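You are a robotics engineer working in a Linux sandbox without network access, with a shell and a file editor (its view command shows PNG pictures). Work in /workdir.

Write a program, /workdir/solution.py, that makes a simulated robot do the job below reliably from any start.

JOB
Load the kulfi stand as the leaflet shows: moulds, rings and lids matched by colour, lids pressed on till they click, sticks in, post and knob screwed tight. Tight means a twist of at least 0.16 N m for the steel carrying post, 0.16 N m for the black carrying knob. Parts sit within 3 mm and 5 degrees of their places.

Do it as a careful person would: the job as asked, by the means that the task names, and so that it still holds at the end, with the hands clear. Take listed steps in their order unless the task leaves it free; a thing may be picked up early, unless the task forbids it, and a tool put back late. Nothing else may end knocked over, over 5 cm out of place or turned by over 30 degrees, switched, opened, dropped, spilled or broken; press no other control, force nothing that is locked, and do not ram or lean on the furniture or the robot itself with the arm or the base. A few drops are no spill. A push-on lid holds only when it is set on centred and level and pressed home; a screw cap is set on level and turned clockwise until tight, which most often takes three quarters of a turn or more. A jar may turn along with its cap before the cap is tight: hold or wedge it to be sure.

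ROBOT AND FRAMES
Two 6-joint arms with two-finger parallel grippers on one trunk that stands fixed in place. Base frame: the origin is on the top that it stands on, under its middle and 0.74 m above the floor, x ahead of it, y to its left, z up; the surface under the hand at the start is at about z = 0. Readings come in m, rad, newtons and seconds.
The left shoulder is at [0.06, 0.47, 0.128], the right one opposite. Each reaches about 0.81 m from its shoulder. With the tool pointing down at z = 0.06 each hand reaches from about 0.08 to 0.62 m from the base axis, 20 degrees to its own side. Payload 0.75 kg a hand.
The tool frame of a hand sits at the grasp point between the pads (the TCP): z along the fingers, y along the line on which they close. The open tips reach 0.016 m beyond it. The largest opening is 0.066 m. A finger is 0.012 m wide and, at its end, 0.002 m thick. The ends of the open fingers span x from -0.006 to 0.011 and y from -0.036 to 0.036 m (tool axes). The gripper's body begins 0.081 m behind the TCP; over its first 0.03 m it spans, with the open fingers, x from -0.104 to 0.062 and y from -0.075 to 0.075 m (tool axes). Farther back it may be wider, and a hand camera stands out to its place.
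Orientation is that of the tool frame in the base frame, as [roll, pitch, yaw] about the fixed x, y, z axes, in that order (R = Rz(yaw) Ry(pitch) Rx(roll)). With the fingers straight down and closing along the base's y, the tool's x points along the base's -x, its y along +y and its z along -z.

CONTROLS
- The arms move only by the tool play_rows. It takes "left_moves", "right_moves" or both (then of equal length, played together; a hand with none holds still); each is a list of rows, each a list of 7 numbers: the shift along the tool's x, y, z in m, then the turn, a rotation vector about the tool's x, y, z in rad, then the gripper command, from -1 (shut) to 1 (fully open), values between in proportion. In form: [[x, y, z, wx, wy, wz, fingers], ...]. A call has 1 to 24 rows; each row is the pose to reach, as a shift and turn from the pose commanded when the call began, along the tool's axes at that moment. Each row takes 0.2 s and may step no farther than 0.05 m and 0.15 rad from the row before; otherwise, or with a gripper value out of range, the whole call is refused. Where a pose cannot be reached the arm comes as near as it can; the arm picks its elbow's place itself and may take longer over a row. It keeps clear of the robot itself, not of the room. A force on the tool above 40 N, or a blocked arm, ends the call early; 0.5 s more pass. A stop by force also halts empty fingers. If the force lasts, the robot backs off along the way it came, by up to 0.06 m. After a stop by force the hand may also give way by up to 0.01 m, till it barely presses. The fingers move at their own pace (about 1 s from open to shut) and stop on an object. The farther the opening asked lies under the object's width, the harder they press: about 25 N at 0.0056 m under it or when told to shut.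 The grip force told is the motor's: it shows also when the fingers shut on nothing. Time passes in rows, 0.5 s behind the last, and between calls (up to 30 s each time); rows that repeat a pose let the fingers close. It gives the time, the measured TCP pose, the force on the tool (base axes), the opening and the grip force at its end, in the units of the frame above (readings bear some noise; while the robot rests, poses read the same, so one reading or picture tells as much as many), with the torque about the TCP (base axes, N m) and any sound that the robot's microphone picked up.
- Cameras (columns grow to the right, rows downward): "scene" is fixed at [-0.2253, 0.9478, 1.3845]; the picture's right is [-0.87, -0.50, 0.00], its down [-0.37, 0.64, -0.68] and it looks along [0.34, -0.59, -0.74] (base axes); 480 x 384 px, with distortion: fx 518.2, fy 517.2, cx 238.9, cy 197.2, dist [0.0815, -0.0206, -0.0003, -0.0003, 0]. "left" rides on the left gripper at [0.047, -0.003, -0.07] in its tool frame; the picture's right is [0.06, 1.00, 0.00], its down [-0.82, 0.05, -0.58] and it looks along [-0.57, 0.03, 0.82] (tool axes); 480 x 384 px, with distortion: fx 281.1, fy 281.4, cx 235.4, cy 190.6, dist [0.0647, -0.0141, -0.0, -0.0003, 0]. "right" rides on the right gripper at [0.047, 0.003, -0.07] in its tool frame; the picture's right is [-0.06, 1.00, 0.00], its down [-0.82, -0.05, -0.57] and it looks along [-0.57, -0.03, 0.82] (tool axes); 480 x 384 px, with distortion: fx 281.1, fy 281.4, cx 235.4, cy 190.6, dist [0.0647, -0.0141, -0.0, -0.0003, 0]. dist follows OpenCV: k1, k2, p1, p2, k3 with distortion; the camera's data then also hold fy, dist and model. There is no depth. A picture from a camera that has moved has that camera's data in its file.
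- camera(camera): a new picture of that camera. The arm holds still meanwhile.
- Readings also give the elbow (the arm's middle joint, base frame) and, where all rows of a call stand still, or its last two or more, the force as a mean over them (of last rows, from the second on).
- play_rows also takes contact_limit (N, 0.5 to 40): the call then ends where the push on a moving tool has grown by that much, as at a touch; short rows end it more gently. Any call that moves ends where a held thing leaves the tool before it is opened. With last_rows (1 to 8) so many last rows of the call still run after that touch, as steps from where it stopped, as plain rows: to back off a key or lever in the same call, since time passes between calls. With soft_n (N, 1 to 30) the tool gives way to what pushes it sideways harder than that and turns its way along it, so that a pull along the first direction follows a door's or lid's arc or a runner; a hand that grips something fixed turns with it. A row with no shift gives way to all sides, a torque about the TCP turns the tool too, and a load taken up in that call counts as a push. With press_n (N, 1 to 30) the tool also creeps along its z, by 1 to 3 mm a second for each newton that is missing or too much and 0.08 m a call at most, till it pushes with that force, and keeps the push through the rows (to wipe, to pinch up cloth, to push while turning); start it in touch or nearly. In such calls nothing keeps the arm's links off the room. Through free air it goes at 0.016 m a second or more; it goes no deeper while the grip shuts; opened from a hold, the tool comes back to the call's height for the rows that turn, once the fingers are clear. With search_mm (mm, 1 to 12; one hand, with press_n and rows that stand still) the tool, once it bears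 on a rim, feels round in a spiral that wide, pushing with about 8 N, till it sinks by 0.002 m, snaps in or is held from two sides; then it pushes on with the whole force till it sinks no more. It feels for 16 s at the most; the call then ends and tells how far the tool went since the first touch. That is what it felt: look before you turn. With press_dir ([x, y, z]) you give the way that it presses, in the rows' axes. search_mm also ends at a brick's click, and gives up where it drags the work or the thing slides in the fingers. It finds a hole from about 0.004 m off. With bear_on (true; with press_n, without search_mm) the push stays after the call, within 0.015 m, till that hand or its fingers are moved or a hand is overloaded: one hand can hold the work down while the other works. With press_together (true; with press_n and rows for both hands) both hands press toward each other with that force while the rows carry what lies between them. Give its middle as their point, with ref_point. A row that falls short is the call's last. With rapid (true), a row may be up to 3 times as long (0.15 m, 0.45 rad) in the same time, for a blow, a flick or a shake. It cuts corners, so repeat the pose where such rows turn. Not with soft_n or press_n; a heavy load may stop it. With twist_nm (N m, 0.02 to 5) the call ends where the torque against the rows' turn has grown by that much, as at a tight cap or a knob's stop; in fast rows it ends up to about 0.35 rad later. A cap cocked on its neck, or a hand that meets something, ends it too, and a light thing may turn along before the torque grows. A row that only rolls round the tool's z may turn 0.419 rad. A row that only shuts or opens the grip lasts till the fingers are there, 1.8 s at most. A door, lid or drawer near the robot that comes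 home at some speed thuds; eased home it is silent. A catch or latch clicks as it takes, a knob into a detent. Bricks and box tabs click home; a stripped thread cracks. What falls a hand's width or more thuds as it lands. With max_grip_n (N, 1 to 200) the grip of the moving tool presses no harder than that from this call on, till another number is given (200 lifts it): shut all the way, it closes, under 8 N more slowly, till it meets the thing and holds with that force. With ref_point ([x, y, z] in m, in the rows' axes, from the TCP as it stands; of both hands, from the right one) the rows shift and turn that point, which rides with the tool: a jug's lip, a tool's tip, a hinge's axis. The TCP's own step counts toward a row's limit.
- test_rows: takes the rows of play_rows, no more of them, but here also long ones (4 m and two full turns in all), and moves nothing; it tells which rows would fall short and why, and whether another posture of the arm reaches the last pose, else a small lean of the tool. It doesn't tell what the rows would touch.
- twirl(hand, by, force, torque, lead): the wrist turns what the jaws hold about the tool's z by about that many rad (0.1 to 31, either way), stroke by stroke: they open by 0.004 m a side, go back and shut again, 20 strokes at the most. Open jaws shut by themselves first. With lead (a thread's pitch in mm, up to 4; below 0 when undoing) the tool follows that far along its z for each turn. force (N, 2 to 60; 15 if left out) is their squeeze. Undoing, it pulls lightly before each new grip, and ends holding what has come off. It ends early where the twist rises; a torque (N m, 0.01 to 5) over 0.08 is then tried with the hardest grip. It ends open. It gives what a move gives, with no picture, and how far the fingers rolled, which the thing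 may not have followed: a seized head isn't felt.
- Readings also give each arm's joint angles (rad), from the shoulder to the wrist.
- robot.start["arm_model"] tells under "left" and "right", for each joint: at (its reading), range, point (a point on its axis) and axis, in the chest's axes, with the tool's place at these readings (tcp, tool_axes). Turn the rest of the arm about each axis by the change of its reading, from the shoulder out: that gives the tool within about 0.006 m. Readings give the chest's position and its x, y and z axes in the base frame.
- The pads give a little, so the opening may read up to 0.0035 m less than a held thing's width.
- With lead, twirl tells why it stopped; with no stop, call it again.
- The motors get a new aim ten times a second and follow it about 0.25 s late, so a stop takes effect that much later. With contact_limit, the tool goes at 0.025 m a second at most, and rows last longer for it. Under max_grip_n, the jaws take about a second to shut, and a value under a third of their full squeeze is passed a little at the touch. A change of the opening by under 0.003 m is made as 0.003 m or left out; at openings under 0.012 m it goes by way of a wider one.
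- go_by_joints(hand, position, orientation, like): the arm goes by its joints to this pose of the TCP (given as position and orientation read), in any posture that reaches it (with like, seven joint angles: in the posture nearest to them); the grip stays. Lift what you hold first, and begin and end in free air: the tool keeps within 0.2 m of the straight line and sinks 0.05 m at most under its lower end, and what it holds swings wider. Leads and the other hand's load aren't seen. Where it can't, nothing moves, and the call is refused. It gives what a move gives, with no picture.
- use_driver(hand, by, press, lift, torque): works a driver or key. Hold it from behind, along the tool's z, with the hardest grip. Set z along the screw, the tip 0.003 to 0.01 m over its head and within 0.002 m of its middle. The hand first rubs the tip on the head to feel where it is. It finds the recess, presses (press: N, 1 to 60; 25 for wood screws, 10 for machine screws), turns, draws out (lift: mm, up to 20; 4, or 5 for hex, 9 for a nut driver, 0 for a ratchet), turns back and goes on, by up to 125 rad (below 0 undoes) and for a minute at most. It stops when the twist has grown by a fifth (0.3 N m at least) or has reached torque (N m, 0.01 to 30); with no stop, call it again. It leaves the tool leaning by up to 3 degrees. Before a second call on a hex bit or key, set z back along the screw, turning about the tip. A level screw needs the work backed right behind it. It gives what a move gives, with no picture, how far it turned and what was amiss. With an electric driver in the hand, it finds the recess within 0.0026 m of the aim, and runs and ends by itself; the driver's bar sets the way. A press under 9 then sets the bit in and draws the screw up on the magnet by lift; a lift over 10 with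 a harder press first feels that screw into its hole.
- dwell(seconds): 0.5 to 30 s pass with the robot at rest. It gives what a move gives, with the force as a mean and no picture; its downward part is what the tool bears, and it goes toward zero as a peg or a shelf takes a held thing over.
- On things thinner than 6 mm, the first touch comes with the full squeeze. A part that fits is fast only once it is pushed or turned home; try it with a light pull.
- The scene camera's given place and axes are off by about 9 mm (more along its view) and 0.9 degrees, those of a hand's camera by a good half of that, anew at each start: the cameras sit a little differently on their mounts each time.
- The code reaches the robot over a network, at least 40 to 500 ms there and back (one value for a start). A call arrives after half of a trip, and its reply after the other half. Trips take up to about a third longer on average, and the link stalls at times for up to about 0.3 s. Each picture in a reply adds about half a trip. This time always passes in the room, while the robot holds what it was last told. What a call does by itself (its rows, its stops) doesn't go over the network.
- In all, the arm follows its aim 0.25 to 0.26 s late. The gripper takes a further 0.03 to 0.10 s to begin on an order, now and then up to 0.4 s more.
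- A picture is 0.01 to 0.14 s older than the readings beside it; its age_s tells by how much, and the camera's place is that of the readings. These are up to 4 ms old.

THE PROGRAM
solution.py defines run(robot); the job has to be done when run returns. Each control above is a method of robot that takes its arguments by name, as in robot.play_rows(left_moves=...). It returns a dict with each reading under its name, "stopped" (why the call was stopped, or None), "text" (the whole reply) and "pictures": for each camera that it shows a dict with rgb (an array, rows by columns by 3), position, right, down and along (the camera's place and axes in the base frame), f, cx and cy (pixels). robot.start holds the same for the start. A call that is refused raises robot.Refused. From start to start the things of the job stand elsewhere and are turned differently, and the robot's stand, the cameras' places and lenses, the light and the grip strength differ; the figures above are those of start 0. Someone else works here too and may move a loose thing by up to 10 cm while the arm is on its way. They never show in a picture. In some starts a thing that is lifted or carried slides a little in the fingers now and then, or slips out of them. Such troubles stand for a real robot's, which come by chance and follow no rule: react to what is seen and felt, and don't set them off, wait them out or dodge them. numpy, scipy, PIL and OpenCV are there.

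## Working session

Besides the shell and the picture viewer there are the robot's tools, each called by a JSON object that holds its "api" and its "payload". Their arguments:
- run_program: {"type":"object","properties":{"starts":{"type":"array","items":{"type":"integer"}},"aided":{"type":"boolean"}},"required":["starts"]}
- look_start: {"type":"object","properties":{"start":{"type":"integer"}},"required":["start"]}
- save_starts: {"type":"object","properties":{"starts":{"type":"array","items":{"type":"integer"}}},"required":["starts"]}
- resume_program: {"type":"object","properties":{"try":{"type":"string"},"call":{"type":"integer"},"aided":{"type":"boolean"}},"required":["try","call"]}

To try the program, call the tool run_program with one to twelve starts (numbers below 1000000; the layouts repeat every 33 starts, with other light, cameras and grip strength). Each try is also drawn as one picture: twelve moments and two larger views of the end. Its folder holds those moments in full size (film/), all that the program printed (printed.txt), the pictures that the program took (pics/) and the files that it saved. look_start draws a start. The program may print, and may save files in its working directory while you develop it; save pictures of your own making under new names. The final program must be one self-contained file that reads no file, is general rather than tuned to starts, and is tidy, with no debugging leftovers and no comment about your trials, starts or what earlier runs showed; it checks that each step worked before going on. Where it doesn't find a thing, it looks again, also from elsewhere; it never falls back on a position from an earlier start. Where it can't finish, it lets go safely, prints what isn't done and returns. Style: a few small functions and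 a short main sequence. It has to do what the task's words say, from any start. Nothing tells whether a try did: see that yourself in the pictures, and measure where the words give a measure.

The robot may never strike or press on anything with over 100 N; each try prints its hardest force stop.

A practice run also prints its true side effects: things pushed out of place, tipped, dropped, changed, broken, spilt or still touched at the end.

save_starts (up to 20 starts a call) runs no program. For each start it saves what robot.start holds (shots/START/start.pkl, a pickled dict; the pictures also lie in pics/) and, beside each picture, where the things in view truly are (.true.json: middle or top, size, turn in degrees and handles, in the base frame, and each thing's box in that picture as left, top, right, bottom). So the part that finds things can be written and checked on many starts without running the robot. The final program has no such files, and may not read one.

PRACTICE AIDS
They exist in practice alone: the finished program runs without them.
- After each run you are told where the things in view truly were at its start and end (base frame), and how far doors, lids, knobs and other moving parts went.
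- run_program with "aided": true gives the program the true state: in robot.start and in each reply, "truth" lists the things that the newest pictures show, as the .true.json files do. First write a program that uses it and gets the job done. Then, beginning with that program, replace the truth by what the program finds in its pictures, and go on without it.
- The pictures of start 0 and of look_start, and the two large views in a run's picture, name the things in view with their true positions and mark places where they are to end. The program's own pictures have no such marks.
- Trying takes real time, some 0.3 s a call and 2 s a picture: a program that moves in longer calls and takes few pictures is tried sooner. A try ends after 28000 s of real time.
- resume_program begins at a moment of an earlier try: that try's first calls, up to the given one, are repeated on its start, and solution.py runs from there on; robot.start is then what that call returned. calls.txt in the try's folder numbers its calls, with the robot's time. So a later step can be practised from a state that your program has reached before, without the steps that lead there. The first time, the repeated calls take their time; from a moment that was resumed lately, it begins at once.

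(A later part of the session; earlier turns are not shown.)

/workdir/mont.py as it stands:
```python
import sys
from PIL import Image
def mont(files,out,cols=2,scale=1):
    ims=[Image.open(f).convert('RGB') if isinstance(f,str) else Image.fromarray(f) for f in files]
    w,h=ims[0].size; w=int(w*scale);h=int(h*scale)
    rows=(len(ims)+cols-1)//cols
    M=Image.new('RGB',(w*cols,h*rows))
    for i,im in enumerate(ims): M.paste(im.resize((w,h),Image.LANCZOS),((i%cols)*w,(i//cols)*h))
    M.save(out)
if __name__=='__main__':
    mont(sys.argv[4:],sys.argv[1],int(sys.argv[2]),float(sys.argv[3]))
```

View /workdir/v/a.png

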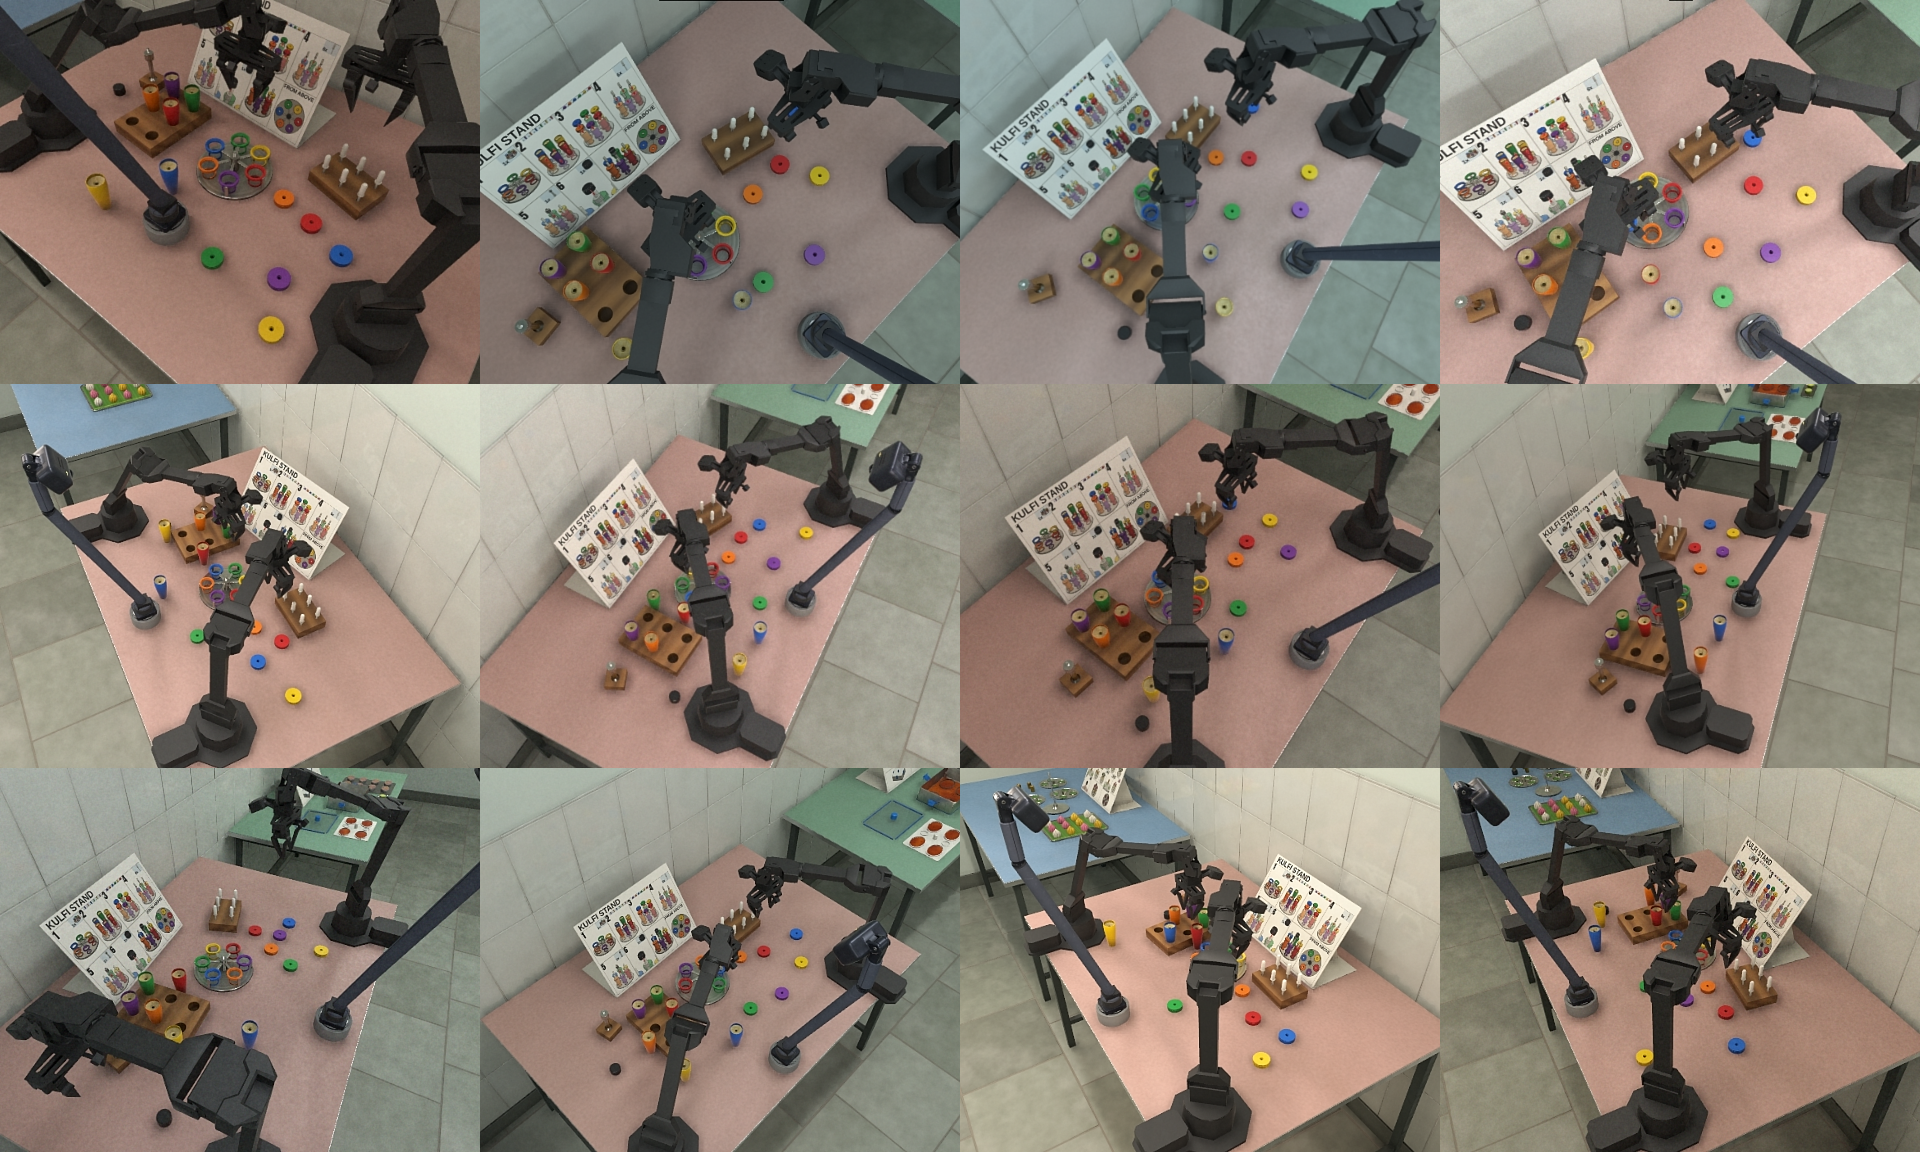

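```bash
cd /workdir && mkdir -p ex && cat > ex/lib0.py <<'E'
import numpy as np, pickle, json, time
from scipy.spatial.transform import Rotation as Rot
np.set_printoptions(precision=4,suppress=True,linewidth=200)
LOG=[]
def down(yaw=0.0,pitch=0.0,roll=0.0):
    return Rot.from_euler('z',yaw).as_matrix()@Rot.from_euler('y',-pitch).as_matrix()@Rot.from_euler('x',roll).as_matrix()@np.diag([-1.,1,-1])
class Arm:
    def __init__(s,robot,name):
        s.robot=robot;s.name=name;s.last=robot.start;s.grip=1.0
        s.cp,s.cR=s.pose()
    def pose(s):
        return np.array(s.last[s.name+'_position']),Rot.from_euler('xyz',s.last[s.name+'_orientation']).as_matrix()
    def call(s,fn,**k):
        t=time.time()
        r=getattr(s.robot,fn)(**k); s.last=r
        LOG.append((fn,k,r,s.name,s.cp.copy(),s.cR.copy(),time.time()-t))
        return r
    def move(s,p=None,R=None,grip=None,step=0.04,rstep=0.12,hold=0,**k):
        p=s.cp if p is None else np.array(p,float); R=s.cR if R is None else R
        if grip is not None: s.grip=grip
        rv=Rot.from_matrix(s.cR.T@R).as_rotvec(); d=p-s.cp
        n=max(1,int(np.ceil(max(np.linalg.norm(d)/step,np.linalg.norm(rv)/rstep))))
        P=[(s.cp+d*(i+1)/n,s.cR@Rot.from_rotvec(rv*(i+1)/n).as_matrix()) for i in range(n)]
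        P+=[P[-1]]*hold
        while P:
            ch,P=P[:24],P[24:]
            rows=[[*map(float,s.cR.T@(a-s.cp)),*map(float,Rot.from_matrix(s.cR.T@b).as_rotvec()),s.grip] for a,b in ch]
            s.cp,s.cR=ch[-1]
            r=s.call('play_rows',**{s.name+'_moves':rows},**k)
            if r['stopped']: print('STOP',r['stopped']); break
        a,b=s.pose()
        print(s.name,'cmd',s.cp,'err mm',(a-s.cp)*1e3,'deg',np.degrees(Rot.from_matrix(b@s.cR.T).as_rotvec()),'F',r[s.name+'_contact_force'],'w',r[s.name+'_width'],r[s.name+'_finger_force'],'t',r['clock'])
        return r
    def pic(s,cam=None):
        return s.call('camera',camera=cam or s.name)
def dump(robot):
    pickle.dump((robot.start,LOG),open('log.pkl','wb'))
E
cat ex/lib0.py > solution.py; cat >> solution.py <<'E'
def run(robot):
    L=Arm(robot,'left');Rr=Arm(robot,'right')
    print(dir(robot))
    print(robot.start.get('truth'))
    try:
        r=L.move([0.33,0.05,0.25],down(0,0.45))
        print(r['text']); print(list(r.keys()), list(r['pictures'].keys()))
        r=L.pic()
        print(r['text']); print(list(r.keys()))
        L.move([0.45,0.12,0.24],down(0,0.6)); L.pic()
        L.move([0.50,0.12,0.24],down(0,0.6)); L.pic()
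        L.move([0.50,0.0,0.24],down(0,0.6)); L.pic()
        L.move([0.50,-0.08,0.24],down(0,0.6)); L.pic()
        L.move([0.50,-0.08,0.16],down(0,0.6)); L.pic()
        L.move([0.50,0.02,0.16],down(0,0.6)); L.pic()
        L.move([0.50,0.12,0.16],down(0,0.6)); L.pic()
        L.move([0.343,-0.012,0.16],down(0,0)); L.pic()
        L.move([0.343,-0.012,0.10],down(0,0)); L.pic()
        L.move([0.343,-0.012,0.16],down(0,0));
        L.move([0.41,0.23,0.16],down(0,0)); L.pic()
        L.move([0.41,0.23,0.125],down(0,0)); L.pic()
        L.move([0.41,0.23,0.2],down(0,0));
        L.move([0.45,0.42,0.2],down(0,0)); r=L.pic()
        print(r.get('truth'))
        L.move([0.40,0.42,0.16],down(0,0)); L.pic()
        L.move([0.40,0.42,0.16],down(0,0),grip=-1,hold=5); L.pic()
        Rr.move([0.349,-0.324,0.14],down(0,0)); Rr.pic()
        Rr.move([0.349,-0.324,0.05],down(0,0)); Rr.pic()
        Rr.move([0.349,-0.324,0.14],down(0,0));
        Rr.move([0.446,-0.353,0.13],down(0,0)); Rr.pic()
        Rr.pic('scene')
    finally: dump(robot)
E
```

```text
(no output)
```

{"api": "run_program", "payload": {"starts": [0], "aided": true}}

```text
start 0: the program ran to its end; ended at 29 s after 40 calls; force stops 0; side effects: none; picture: runs/003_start0/film.png
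truly, at the start (base frame, m): kulfi stand middle [0.343, -0.012, 0.034], turned -90.0 degrees; red kulfi mould middle [0.413, 0.149, 0.054], turned -88.0 degrees; kulfi stick middle [0.489, -0.252, 0.051], turned -113.0 degrees; yellow kulfi mould middle [0.333, 0.28, 0.048], turned 24.0 degrees; kulfi stick middle [0.468, -0.302, 0.051], turned -113.0 degrees; green kulfi mould middle [0.488, 0.153, 0.054], turned -88.0 degrees; kulfi stick middle [0.446, -0.353, 0.051], turned -113.0 degrees; blue kulfi mould middle [0.167, 0.2, 0.048], turned -6.0 degrees; kulfi stick middle [0.545, -0.275, 0.051], turned -113.0 degrees; orange kulfi mould middle [0.41, 0.229, 0.054], turned -88.0 degrees; kulfi stick middle [0.523, -0.326, 0.051], turned -113.0 degrees; purple kulfi mould middle [0.485, 0.232, 0.054], turned -88.0 degrees; kulfi stick middle [0.501, -0.376, 0.051], turned -113.0 degrees; red mould lid middle [0.349, -0.324, 0.007], turned -21.0 degrees; yellow mould lid middle [0.221, -0.396, 0.007], turned -75.0 degrees; green mould lid middle [0.109, -0.129, 0.007], turned -42.0 degrees
truly, at the end (base frame, m): kulfi stand middle [0.343, -0.012, 0.034], turned -90.0 degrees; red kulfi mould middle [0.413, 0.149, 0.054], turned -88.0 degrees; kulfi stick middle [0.489, -0.252, 0.051], turned -113.0 degrees; yellow kulfi mould middle [0.333, 0.28, 0.048], turned 24.0 degrees; kulfi stick middle [0.468, -0.302, 0.051], turned -113.0 degrees; green kulfi mould middle [0.488, 0.153, 0.054], turned -88.0 degrees; kulfi stick middle [0.446, -0.353, 0.051], turned -113.0 degrees; blue kulfi mould middle [0.167, 0.2, 0.048], turned -6.0 degrees; kulfi stick middle [0.545, -0.275, 0.051], turned -113.0 degrees; orange kulfi mould middle [0.41, 0.229, 0.054],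 turned -88.0 degrees; kulfi stick middle [0.523, -0.326, 0.051], turned -113.0 degrees; purple kulfi mould middle [0.485, 0.232, 0.054], turned -88.0 degrees; kulfi stick middle [0.501, -0.376, 0.051], turned -113.0 degrees; red mould lid middle [0.349, -0.324, 0.007], turned -21.0 degrees; yellow mould lid middle [0.221, -0.396, 0.007], turned -75.0 degrees; green mould lid middle [0.109, -0.129, 0.007], turned -42.0 degrees
 {'name': 'kulfi stick', 'centre': [0.468, -0.302, 0.051], 'size': [0.015, 0.015, 0.089], 'yaw': -113.0, 'tilt': 2, 'foot_top_z': [0.006, 0.095]}, {'name': 'green kulfi mould', 'centre': [0.488, 0.153, 0.054], 'size': [0.042, 0.04, 0.095], 'yaw': -88.0, 'tilt': 0, 'foot_top_z': [0.006, 0.101]}, {'name': 'kulfi stick', 'centre': [0.446, -0.353, 0.051], 'size': [0.015, 0.015, 0.089], 'yaw': -113.0, 'tilt': 2, 'foot_top_z': [0.006, 0.095]}, {'name': 'blue kulfi mould', 'centre': [0.167, 0.2, 0.048], 'size': [0.042, 0.04, 0.095], 'yaw': -6.0, 'tilt': 0, 'foot_top_z': [0.0, 0.095]}, {'name': 'kulfi stick', 'centre': [0.545, -0.275, 0.051], 'size': [0.015, 0.015, 0.089], 'yaw': -113.0, 'tilt': 2, 'foot_top_z': [0.006, 0.095]}, {'name': 'orange kulfi mould', 'centre': [0.41, 0.229, 0.054], 'size': [0.042, 0.04, 0.095], 'yaw': -88.0, 'tilt': 0, 'foot_top_z': [0.006, 0.101]}, {'name': 'kulfi stick', 'centre': [0.523, -0.326, 0.051], 'size': [0.015, 0.015, 0.089], 'yaw': -113.0, 'tilt': 2, 'foot_top_z': [0.006, 0.095]}, {'name': 'purple kulfi mould', 'centre': [0.485, 0.232, 0.054], 'size': [0.042, 0.04, 0.095], 'yaw': -88.0, 'tilt': 0, 'foot_top_z': [0.006, 0.101]}, {'name': 'kulfi stick', 'centre': [0.501, -0.376, 0.051], 'size': [0.015, 0.015, 0.089], 'yaw': -113.0, 'tilt': 2, 'foot_top_z': [0.006, 0.095]}, {'name': 'red mould lid', 'centre': [0.349, -0.324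, 0.007], 'size': [0.049, 0.049, 0.014], 'yaw': -21.0, 'tilt': 0, 'foot_top_z': [0.0, 0.014]}, {'name': 'yellow mould lid', 'centre': [0.221, -0.396, 0.007], 'size': [0.049, 0.049, 0.014], 'yaw': -75.0, 'tilt': 0, 'foot_top_z': [0.0, 0.014]}, {'name': 'green mould lid', 'centre': [0.109, -0.129, 0.007], 'size': [0.049, 0.049, 0.014], 'yaw': -42.0, 'tilt': 0, 'foot_top_z': [0.0, 0.014]}]
left cmd [0.4  0.42 0.16] err mm [ -0.5 118.5  -8. ] deg [-1.5247  0.5702  0.2134] F [5.7, 0.7, 0.4] w 0.0659 0.1 t 20.6
left cmd [0.4  0.42 0.16] err mm [ -1.6 118.1  -8.7] deg [-1.5247  0.5702  0.2134] F [5.8, 0.2, 0.2] w 0.0 19.8 t 23.2
right cmd [ 0.349 -0.324  0.14 ] err mm [0.1 1.6 4.5] deg [ 0.2062 -0.1715  0.2062] F [-0.1, 0.6, 1.6] w 0.0659 0.1 t 25.0
right cmd [ 0.349 -0.324  0.05 ] err mm [1.8 2.2 4.3] deg [ 0.2634 -0.1714  0.2062] F [-0.5, 0.6, 2.6] w 0.0659 0.1 t 26.3
right cmd [ 0.349 -0.324  0.14 ] err mm [-2.5  0.7 -9.1] deg [-0.2671  1.2023  0.3805] F [0.4, -0.4, -3.5] w 0.0659 0.2 t 27.5
right cmd [ 0.446 -0.353  0.13 ] err mm [-3.6  0.4 -1.8] deg [0.0908 0.5157 0.0908] F [-5.3, -1.0, -1.1] w 0.0659 0.1 t 28.7
```

```bash
cd /workdir; ls runs/003_start0 runs/003_start0/*/ ; cut -c1-400 runs/003_start0/printed.txt; cat runs/003_start0/calls.txt | cut -c1-200 | head -20
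```

```text
runs/003_start0:
calls.txt
film
film.png
log.pkl
pics
printed.txt
solution.py

runs/003_start0/film/:
00_0s.png
01_5s.png
02_5s.png
03_12s.png
04_18s.png
05_18s.png
06_23s.png
07_23s.png
08_29s.png
09_29s.png
10_29s.png
11_29s.png

runs/003_start0/pics/:
000_left.json
000_left.png
000_right.json
000_right.png
000_scene.json
000_scene.png
002_left.json
002_left.png
004_left.json
004_left.png
006_left.json
006_left.png
009_left.json
009_left.png
011_left.json
011_left.png
013_left.json
013_left.png
015_left.json
015_left.png
017_left.json
017_left.png
020_left.json
020_left.png
022_left.json
022_left.png
025_left.json
025_left.png
027_left.json
027_left.png
031_left.json
031_left.png
033_left.json
033_left.png
036_left.json
036_left.png
038_right.json
038_right.png
040_right.json
040_right.png
044_right.json
044_right.png
045_scene.json
045_scene.png
['Refused', '__class__', '__delattr__', '__dict__', '__dir__', '__doc__', '__eq__', '__firstlineno__', '__format__', '__ge__', '__getattr__', '__getattribute__', '__getstate__', '__gt__', '__hash__', '__init__', '__init_subclass__', '__le__', '__lt__', '__module__', '__ne__', '__new__', '__reduce__', '__reduce_ex__', '__repr__', '__setattr__', '__sizeof__', '__static_attributes__', '__str__', '__s
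[{'name': 'kulfi stand', 'centre': [0.343, -0.012, 0.034], 'size': [0.196, 0.196, 0.068], 'yaw': -90.0, 'tilt': 0, 'foot_top_z': [0.0, 0.068]}, {'name': 'red kulfi mould', 'centre': [0.413, 0.149, 0.054], 'size': [0.042, 0.04, 0.095], 'yaw': -88.0, 'tilt': 0, 'foot_top_z': [0.006, 0.101]}, {'name': 'kulfi stick', 'centre': [0.489, -0.252, 0.051], 'size': [0.015, 0.015, 0.089], 'yaw': -113.0, 'tilt
left cmd [0.33 0.05 0.25] err mm [ 0.9 -1.1 -4.4] deg [0.3419 0.8019 0.0707] F [4.8, -8.9, 2.7] w 0.0659 0.1 t 1.4
clock: 1.4
left_position: [0.3309, 0.0489, 0.2456]
left_orientation: [3.135, 0.436, 3.14]
left_contact_force: [4.8, -8.9, 2.7]
left_torque: [0.07, 0.06, -0.07]
left_width: 0.0659
left_finger_force: 0.1
left_joint angles: [1.155, 0.372, 0.0, 1.063, -0.398, 1.531, 1.133]
left_elbow: [0.126, 0.32, 0.3861]
right_position: [0.2902, -0.3023, 0.343]
right_orientation: [-3.129, -0.012, -3.14]
right_contact_force: [-0.4, 0.1, -0.2]
right_torque: [0.03, 0.04, 0.05]
right_width: 0.0659
right_finger_force: 0.0
right_joint angles: [0.63, -0.168, 0.0, 1.367, -0.002, 1.96, 0.627]
right_elbow: [0.067, -0.465, 0.434]
left joints allow a turn about the tool's z of: [4.189, -1.92]
chest position: [0.0, 0.0, 0.1279]
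chest axes: [[1.0, 0.0, 0.0], [0.0, 1.0, 0.0], [0.0, 0.0, 1.0]]
['stopped', 'text', 'clock', 'left_position', 'left_orientation', 'left_contact_force', 'left_torque', 'left_width', 'left_finger_force', 'left_joint angles', 'left_elbow', 'right_position', 'right_orientation', 'right_contact_force', 'right_torque', 'right_width', 'right_finger_force', 'right_joint angles', 'right_elbow', "left joints allow a turn about the tool's z of", 'chest position', 'chest 
taken
['stopped', 'text', 'taken', 'truth', 'pictures']
left cmd [0.45 0.12 0.24] err mm [ 0.1 -0.1 -6.2] deg [-0.1778  1.0875  0.6069] F [5.6, -7.3, 3.2] w 0.0659 0.0 t 2.8
left cmd [0.5  0.12 0.24] err mm [-3.8  3.1  0. ] deg [-0.3146  0.457   0.2803] F [-6.1, 5.2, -4.5] w 0.0659 0.1 t 3.9
left cmd [0.5  0.   0.24] err mm [-1.7 42.7  1.4] deg [-0.4094  0.3989  0.3303] F [-0.3, 0.9, 1.4] w 0.0659 0.0 t 5.4
left cmd [ 0.5  -0.08  0.24] err mm [ -1.2 122.    1. ] deg [-0.4083  0.2847  0.2153] F [0.5, 0.0, 0.0] w 0.0659 0.0 t 6.5
left cmd [ 0.5  -0.08  0.16] err mm [ -1.1 119.5 -11.5] deg [0.7451 1.2591 0.2905] F [8.7, -11.3, 1.3] w 0.0659 0.1 t 7.7
left cmd [0.5  0.02 0.16] err mm [ -2.9 119.8  -5.9] deg [-0.0236  0.802   0.5939] F [6.1, -6.6, 0.1] w 0.0659 0.1 t 9.0
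left cmd [0.5  0.12 0.16] err mm [ -2.4 119.2  -5.8] deg [-0.3649  0.7427  0.4209] F [4.7, -4.9, 0.4] w 0.0659 0.1 t 10.2
left cmd [ 0.343 -0.012  0.16 ] err mm [ -2.3 123.   -2.1] deg [-0.2063 -0.1713 -0.3207] F [-4.1, 6.5, -1.3] w 0.0659 0.0 t 12.0
left cmd [ 0.343 -0.012  0.1  ] err mm [  0.1 118.6   5.4] deg [-0.7792 -0.515  -0.0948] F [1.5, -0.8, 1.5] w 0.0659 0.2 t 13.1
left cmd [ 0.343 -0.012  0.16 ] err mm [ -2.7 122.3 -10.3] deg [ 0.8366  0.6869 -0.0963] F [-0.3, -0.2, -2.8] w 0.0659 0.0 t 14.1
left cmd [0.41 0.23 0.16] err mm [ -2.1 120.2  -6.1] deg [-0.609   0.6282  0.3811] F [6.2, -2.9, 0.9] w 0.0659 0.0 t 16.1
left cmd [0.41  0.23  0.125] err mm [ -3.4 120.4   1.8] deg [-1.0065 -0.4049  0.4315] F [0.5, -0.8, 2.1] w 0.0659 0.1 t 16.9
left cmd [0.41 0.23 0.2 ] err mm [ -5.2 120.8 -11.4] deg [-0.5518  1.2022  0.2116] F [-0.6, -0.9, -3.2] w 0.0659 0.1 t 18.0
left cmd [0.45 0.42 0.2 ] err mm [ -8.4 117.5  -7.6] deg [-1.4113  0.5096  0.4986] F [-5.0, -1.5, -2.1] w 0.0659 0.0 t 19.5
[{'name': 'kulfi stand', 'centre': [0.343, -0.012, 0.034], 'size': [0.196, 0.196, 0.068], 'yaw': -90.0, 'tilt': 0, 'foot_top_z': [0.0, 0.068]}, {'name': 'red kulfi mould', 'centre': [0.413, 0.149, 0.054], 'size': [0.042, 0.04, 0.095], 'yaw': -88.0, 'tilt': 0, 'foot_top_z': [0.006, 0.101]}, {'name': 'kulfi stick', 'centre': [0.489, -0.252, 0.051], 'size': [0.015, 0.015, 0.089], 'yaw': -113.0, 'tilt
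left cmd [0.4  0.42 0.16] err mm [ -0.5 118.5  -8. ] deg [-1.5247  0.5702  0.2134] F [5.7, 0.7, 0.4] w 0.0659 0.1 t 20.6
left cmd [0.4  0.42 0.16] err mm [ -1.6 118.1  -8.7] deg [-1.5247  0.5702  0.2134] F [5.8, 0.2, 0.2] w 0.0 19.8 t 23.2
right cmd [ 0.349 -0.324  0.14 ] err mm [0.1 1.6 4.5] deg [ 0.2062 -0.1715  0.2062] F [-0.1, 0.6, 1.6] w 0.0659 0.1 t 25.0
right cmd [ 0.349 -0.324  0.05 ] err mm [1.8 2.2 4.3] deg [ 0.2634 -0.1714  0.2062] F [-0.5, 0.6, 2.6] w 0.0659 0.1 t 26.3
right cmd [ 0.349 -0.324  0.14 ] err mm [-2.5  0.7 -9.1] deg [-0.2671  1.2023  0.3805] F [0.4, -0.4, -3.5] w 0.0659 0.2 t 27.5
right cmd [ 0.446 -0.353  0.13 ] err mm [-3.6  0.4 -1.8] deg [0.0908 0.5157 0.0908] F [-5.3, -1.0, -1.1] w 0.0659 0.1 t 28.7
1 1.4 s play_rows
2 1.4 s camera
3 2.8 s play_rows
4 2.9 s camera
5 3.9 s play_rows
6 3.9 s camera
7 5.4 s play_rows
8 5.5 s camera
9 6.5 s play_rows
10 6.5 s camera
11 7.7 s play_rows
12 7.8 s camera
13 9.0 s play_rows
14 9.0 s camera
15 10.2 s play_rows
16 10.2 s camera
17 12.0 s play_rows
18 12.1 s camera
19 13.1 s play_rows
20 13.1 s camera
```

```bash
cd /workdir && python3 -c "
import pickle
s,L=pickle.load(open('runs/003_start0/log.pkl','rb'))
for i in (6,8): print(L[i][2]['text']); print(L[i][2].keys())
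print([round(l[-1],2) for l in L])
"; python3 mont.py v/a.png 3 1.3 runs/003_start0/pics/0{02,04,06,09,13,15}_left.png
```

```text
clock: 5.4
left_position: [0.4983, 0.0427, 0.2414]
left_orientation: [-3.133, 0.593, -3.131]
left_contact_force: [-0.3, 0.9, 1.4]
left_torque: [0.0, 0.06, 0.06]
left_width: 0.0659
left_finger_force: 0.0
left_joint angles: [0.918, 0.883, 0.0, 0.223, -0.459, 1.639, 0.799]
left_elbow: [0.2242, 0.2561, 0.273]
left hand out of reach, approached as far as the arm can: row 3 (row 3: the arm is stretched; short by 0.041 m and 0.0 rad)
right_position: [0.2902, -0.3023, 0.3431]
right_orientation: [-3.129, -0.012, -3.14]
right_contact_force: [0.0, 1.0, 0.4]
right_torque: [0.01, 0.04, 0.0]
right_width: 0.0659
right_finger_force: 0.0
right_joint angles: [0.632, -0.168, 0.0, 1.367, -0.003, 1.96, 0.627]
right_elbow: [0.067, -0.465, 0.434]
left joints allow a turn about the tool's z of: [3.84, -2.269]
chest position: [0.0, 0.0, 0.1279]
chest axes: [[1.0, 0.0, 0.0], [0.0, 1.0, 0.0], [0.0, 0.0, 1.0]]
dict_keys(['stopped', 'text', 'clock', 'left_position', 'left_orientation', 'left_contact_force', 'left_torque', 'left_width', 'left_finger_force', 'left_joint angles', 'left_elbow', 'left hand out of reach, approached as far as the arm can', 'right_position', 'right_orientation', 'right_contact_force', 'right_torque', 'right_width', 'right_finger_force', 'right_joint angles', 'right_elbow', "left joints allow a turn about the tool's z of", 'chest position', 'chest axes', 'truth', 'pictures'])
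clock: 6.5
left_position: [0.4988, 0.042, 0.241]
left_orientation: [-3.133, 0.595, -3.133]
left_contact_force: [0.5, 0.0, 0.0]
left_torque: [0.0, 0.1, 0.02]
left_width: 0.0659
left_finger_force: 0.0
left_joint angles: [0.918, 0.894, 0.0, 0.204, -0.459, 1.644, 0.794]
left_elbow: [0.225, 0.2551, 0.27]
left hand out of reach, approached as far as the arm can: row 1 (row 1: the arm is stretched; short by 0.04 m and 0.0 rad)
right_position: [0.2902, -0.3023, 0.3431]
right_orientation: [-3.129, -0.01, -3.14]
right_contact_force: [0.6, 0.3, -0.1]
right_torque: [0.04, 0.0, 0.02]
right_width: 0.0659
right_finger_force: 0.0
right_joint angles: [0.632, -0.168, 0.0, 1.367, -0.003, 1.96, 0.627]
right_elbow: [0.067, -0.465, 0.434]
left joints allow a turn about the tool's z of: [3.84, -2.269]
chest position: [0.0, 0.0, 0.1279]
chest axes: [[1.0, 0.0, 0.0], [0.0, 1.0, 0.0], [0.0, 0.0, 1.0]]
dict_keys(['stopped', 'text', 'clock', 'left_position', 'left_orientation', 'left_contact_force', 'left_torque', 'left_width', 'left_finger_force', 'left_joint angles', 'left_elbow', 'left hand out of reach, approached as far as the arm can', 'right_position', 'right_orientation', 'right_contact_force', 'right_torque', 'right_width', 'right_finger_force', 'right_joint angles', 'right_elbow', "left joints allow a turn about the tool's z of", 'chest position', 'chest axes', 'truth', 'pictures'])
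[1.07, 0.9, 0.76, 0.53, 0.47, 0.45, 0.9, 0.73, 0.49, 0.5, 0.6, 0.51, 0.59, 0.54, 0.6, 0.47, 0.93, 0.71, 0.44, 0.52, 0.48, 0.87, 0.53, 0.37, 0.48, 0.46, 0.87, 0.53, 0.48, 0.45, 0.93, 0.72, 0.79, 0.53, 0.51, 0.45, 0.5, 0.48, 0.63, 0.47]
```

View /workdir/v/a.png

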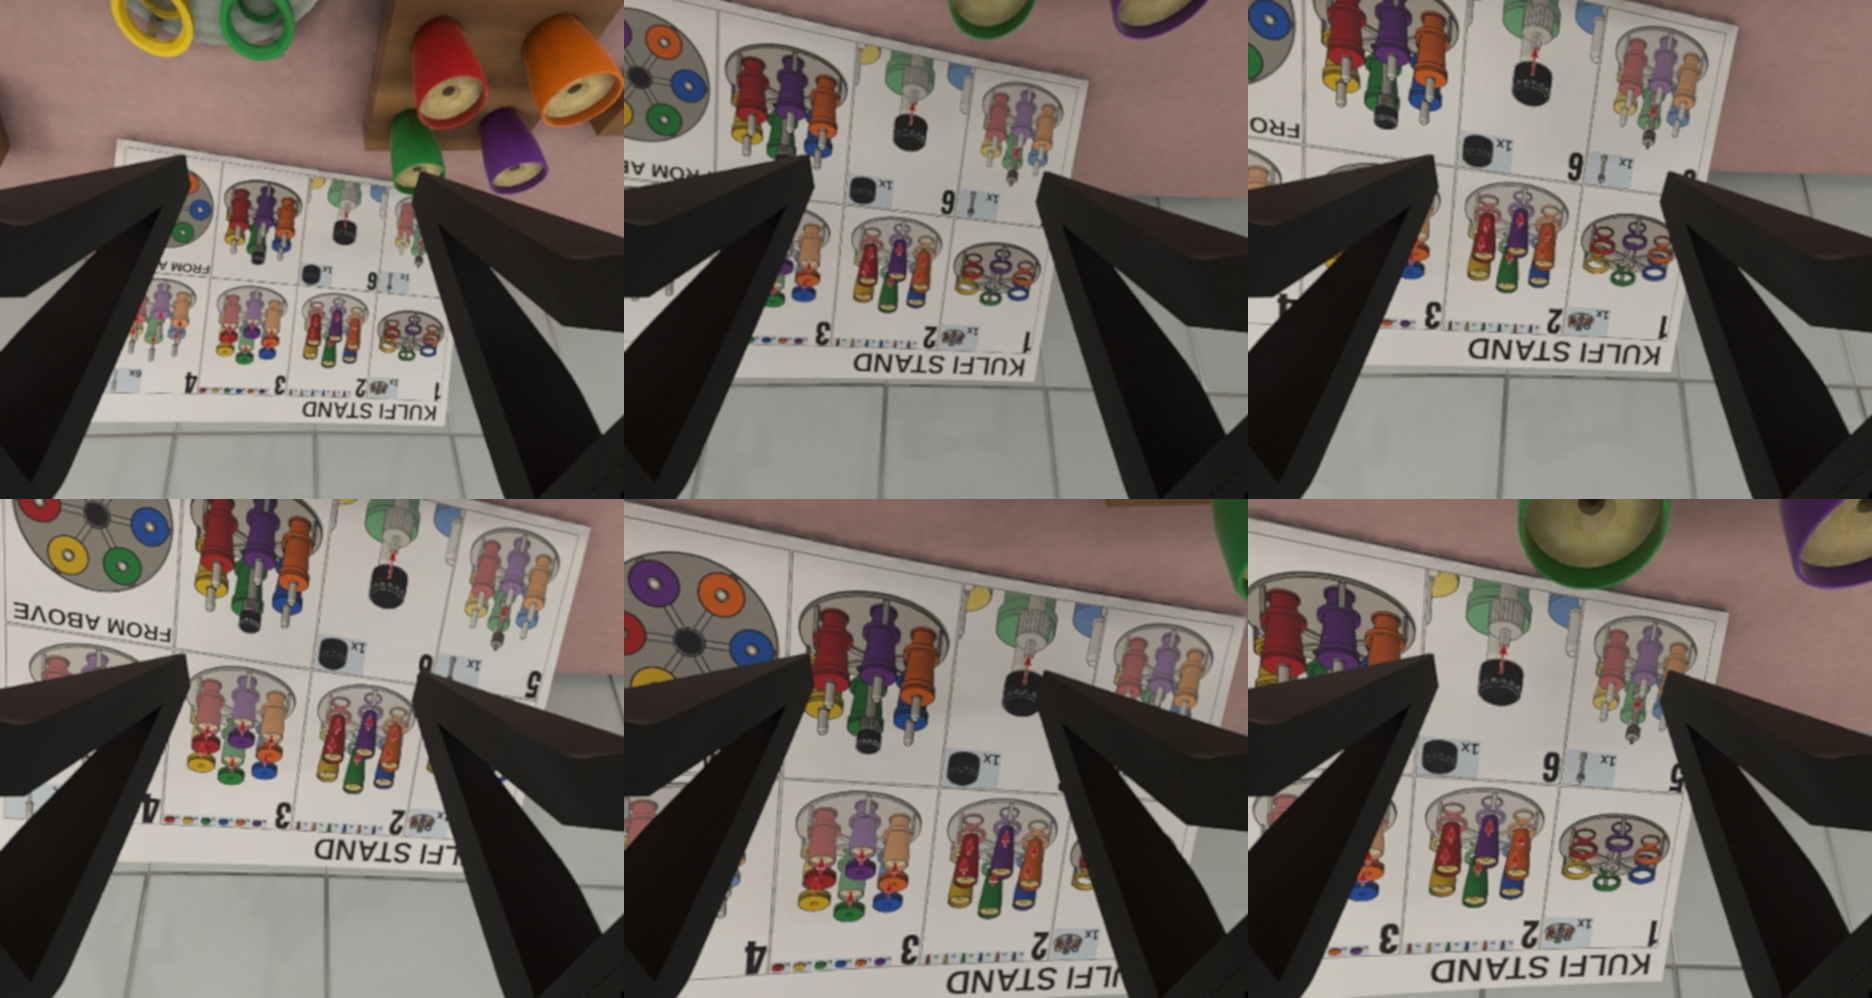

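```bash
cd /workdir && python3 mont.py v/a.png 3 1.3 runs/003_start0/pics/0{17,20,25,31,33,36}_left.png runs/003_start0/pics/0{38,40,44}_right.png
```

```text
(no output)
```

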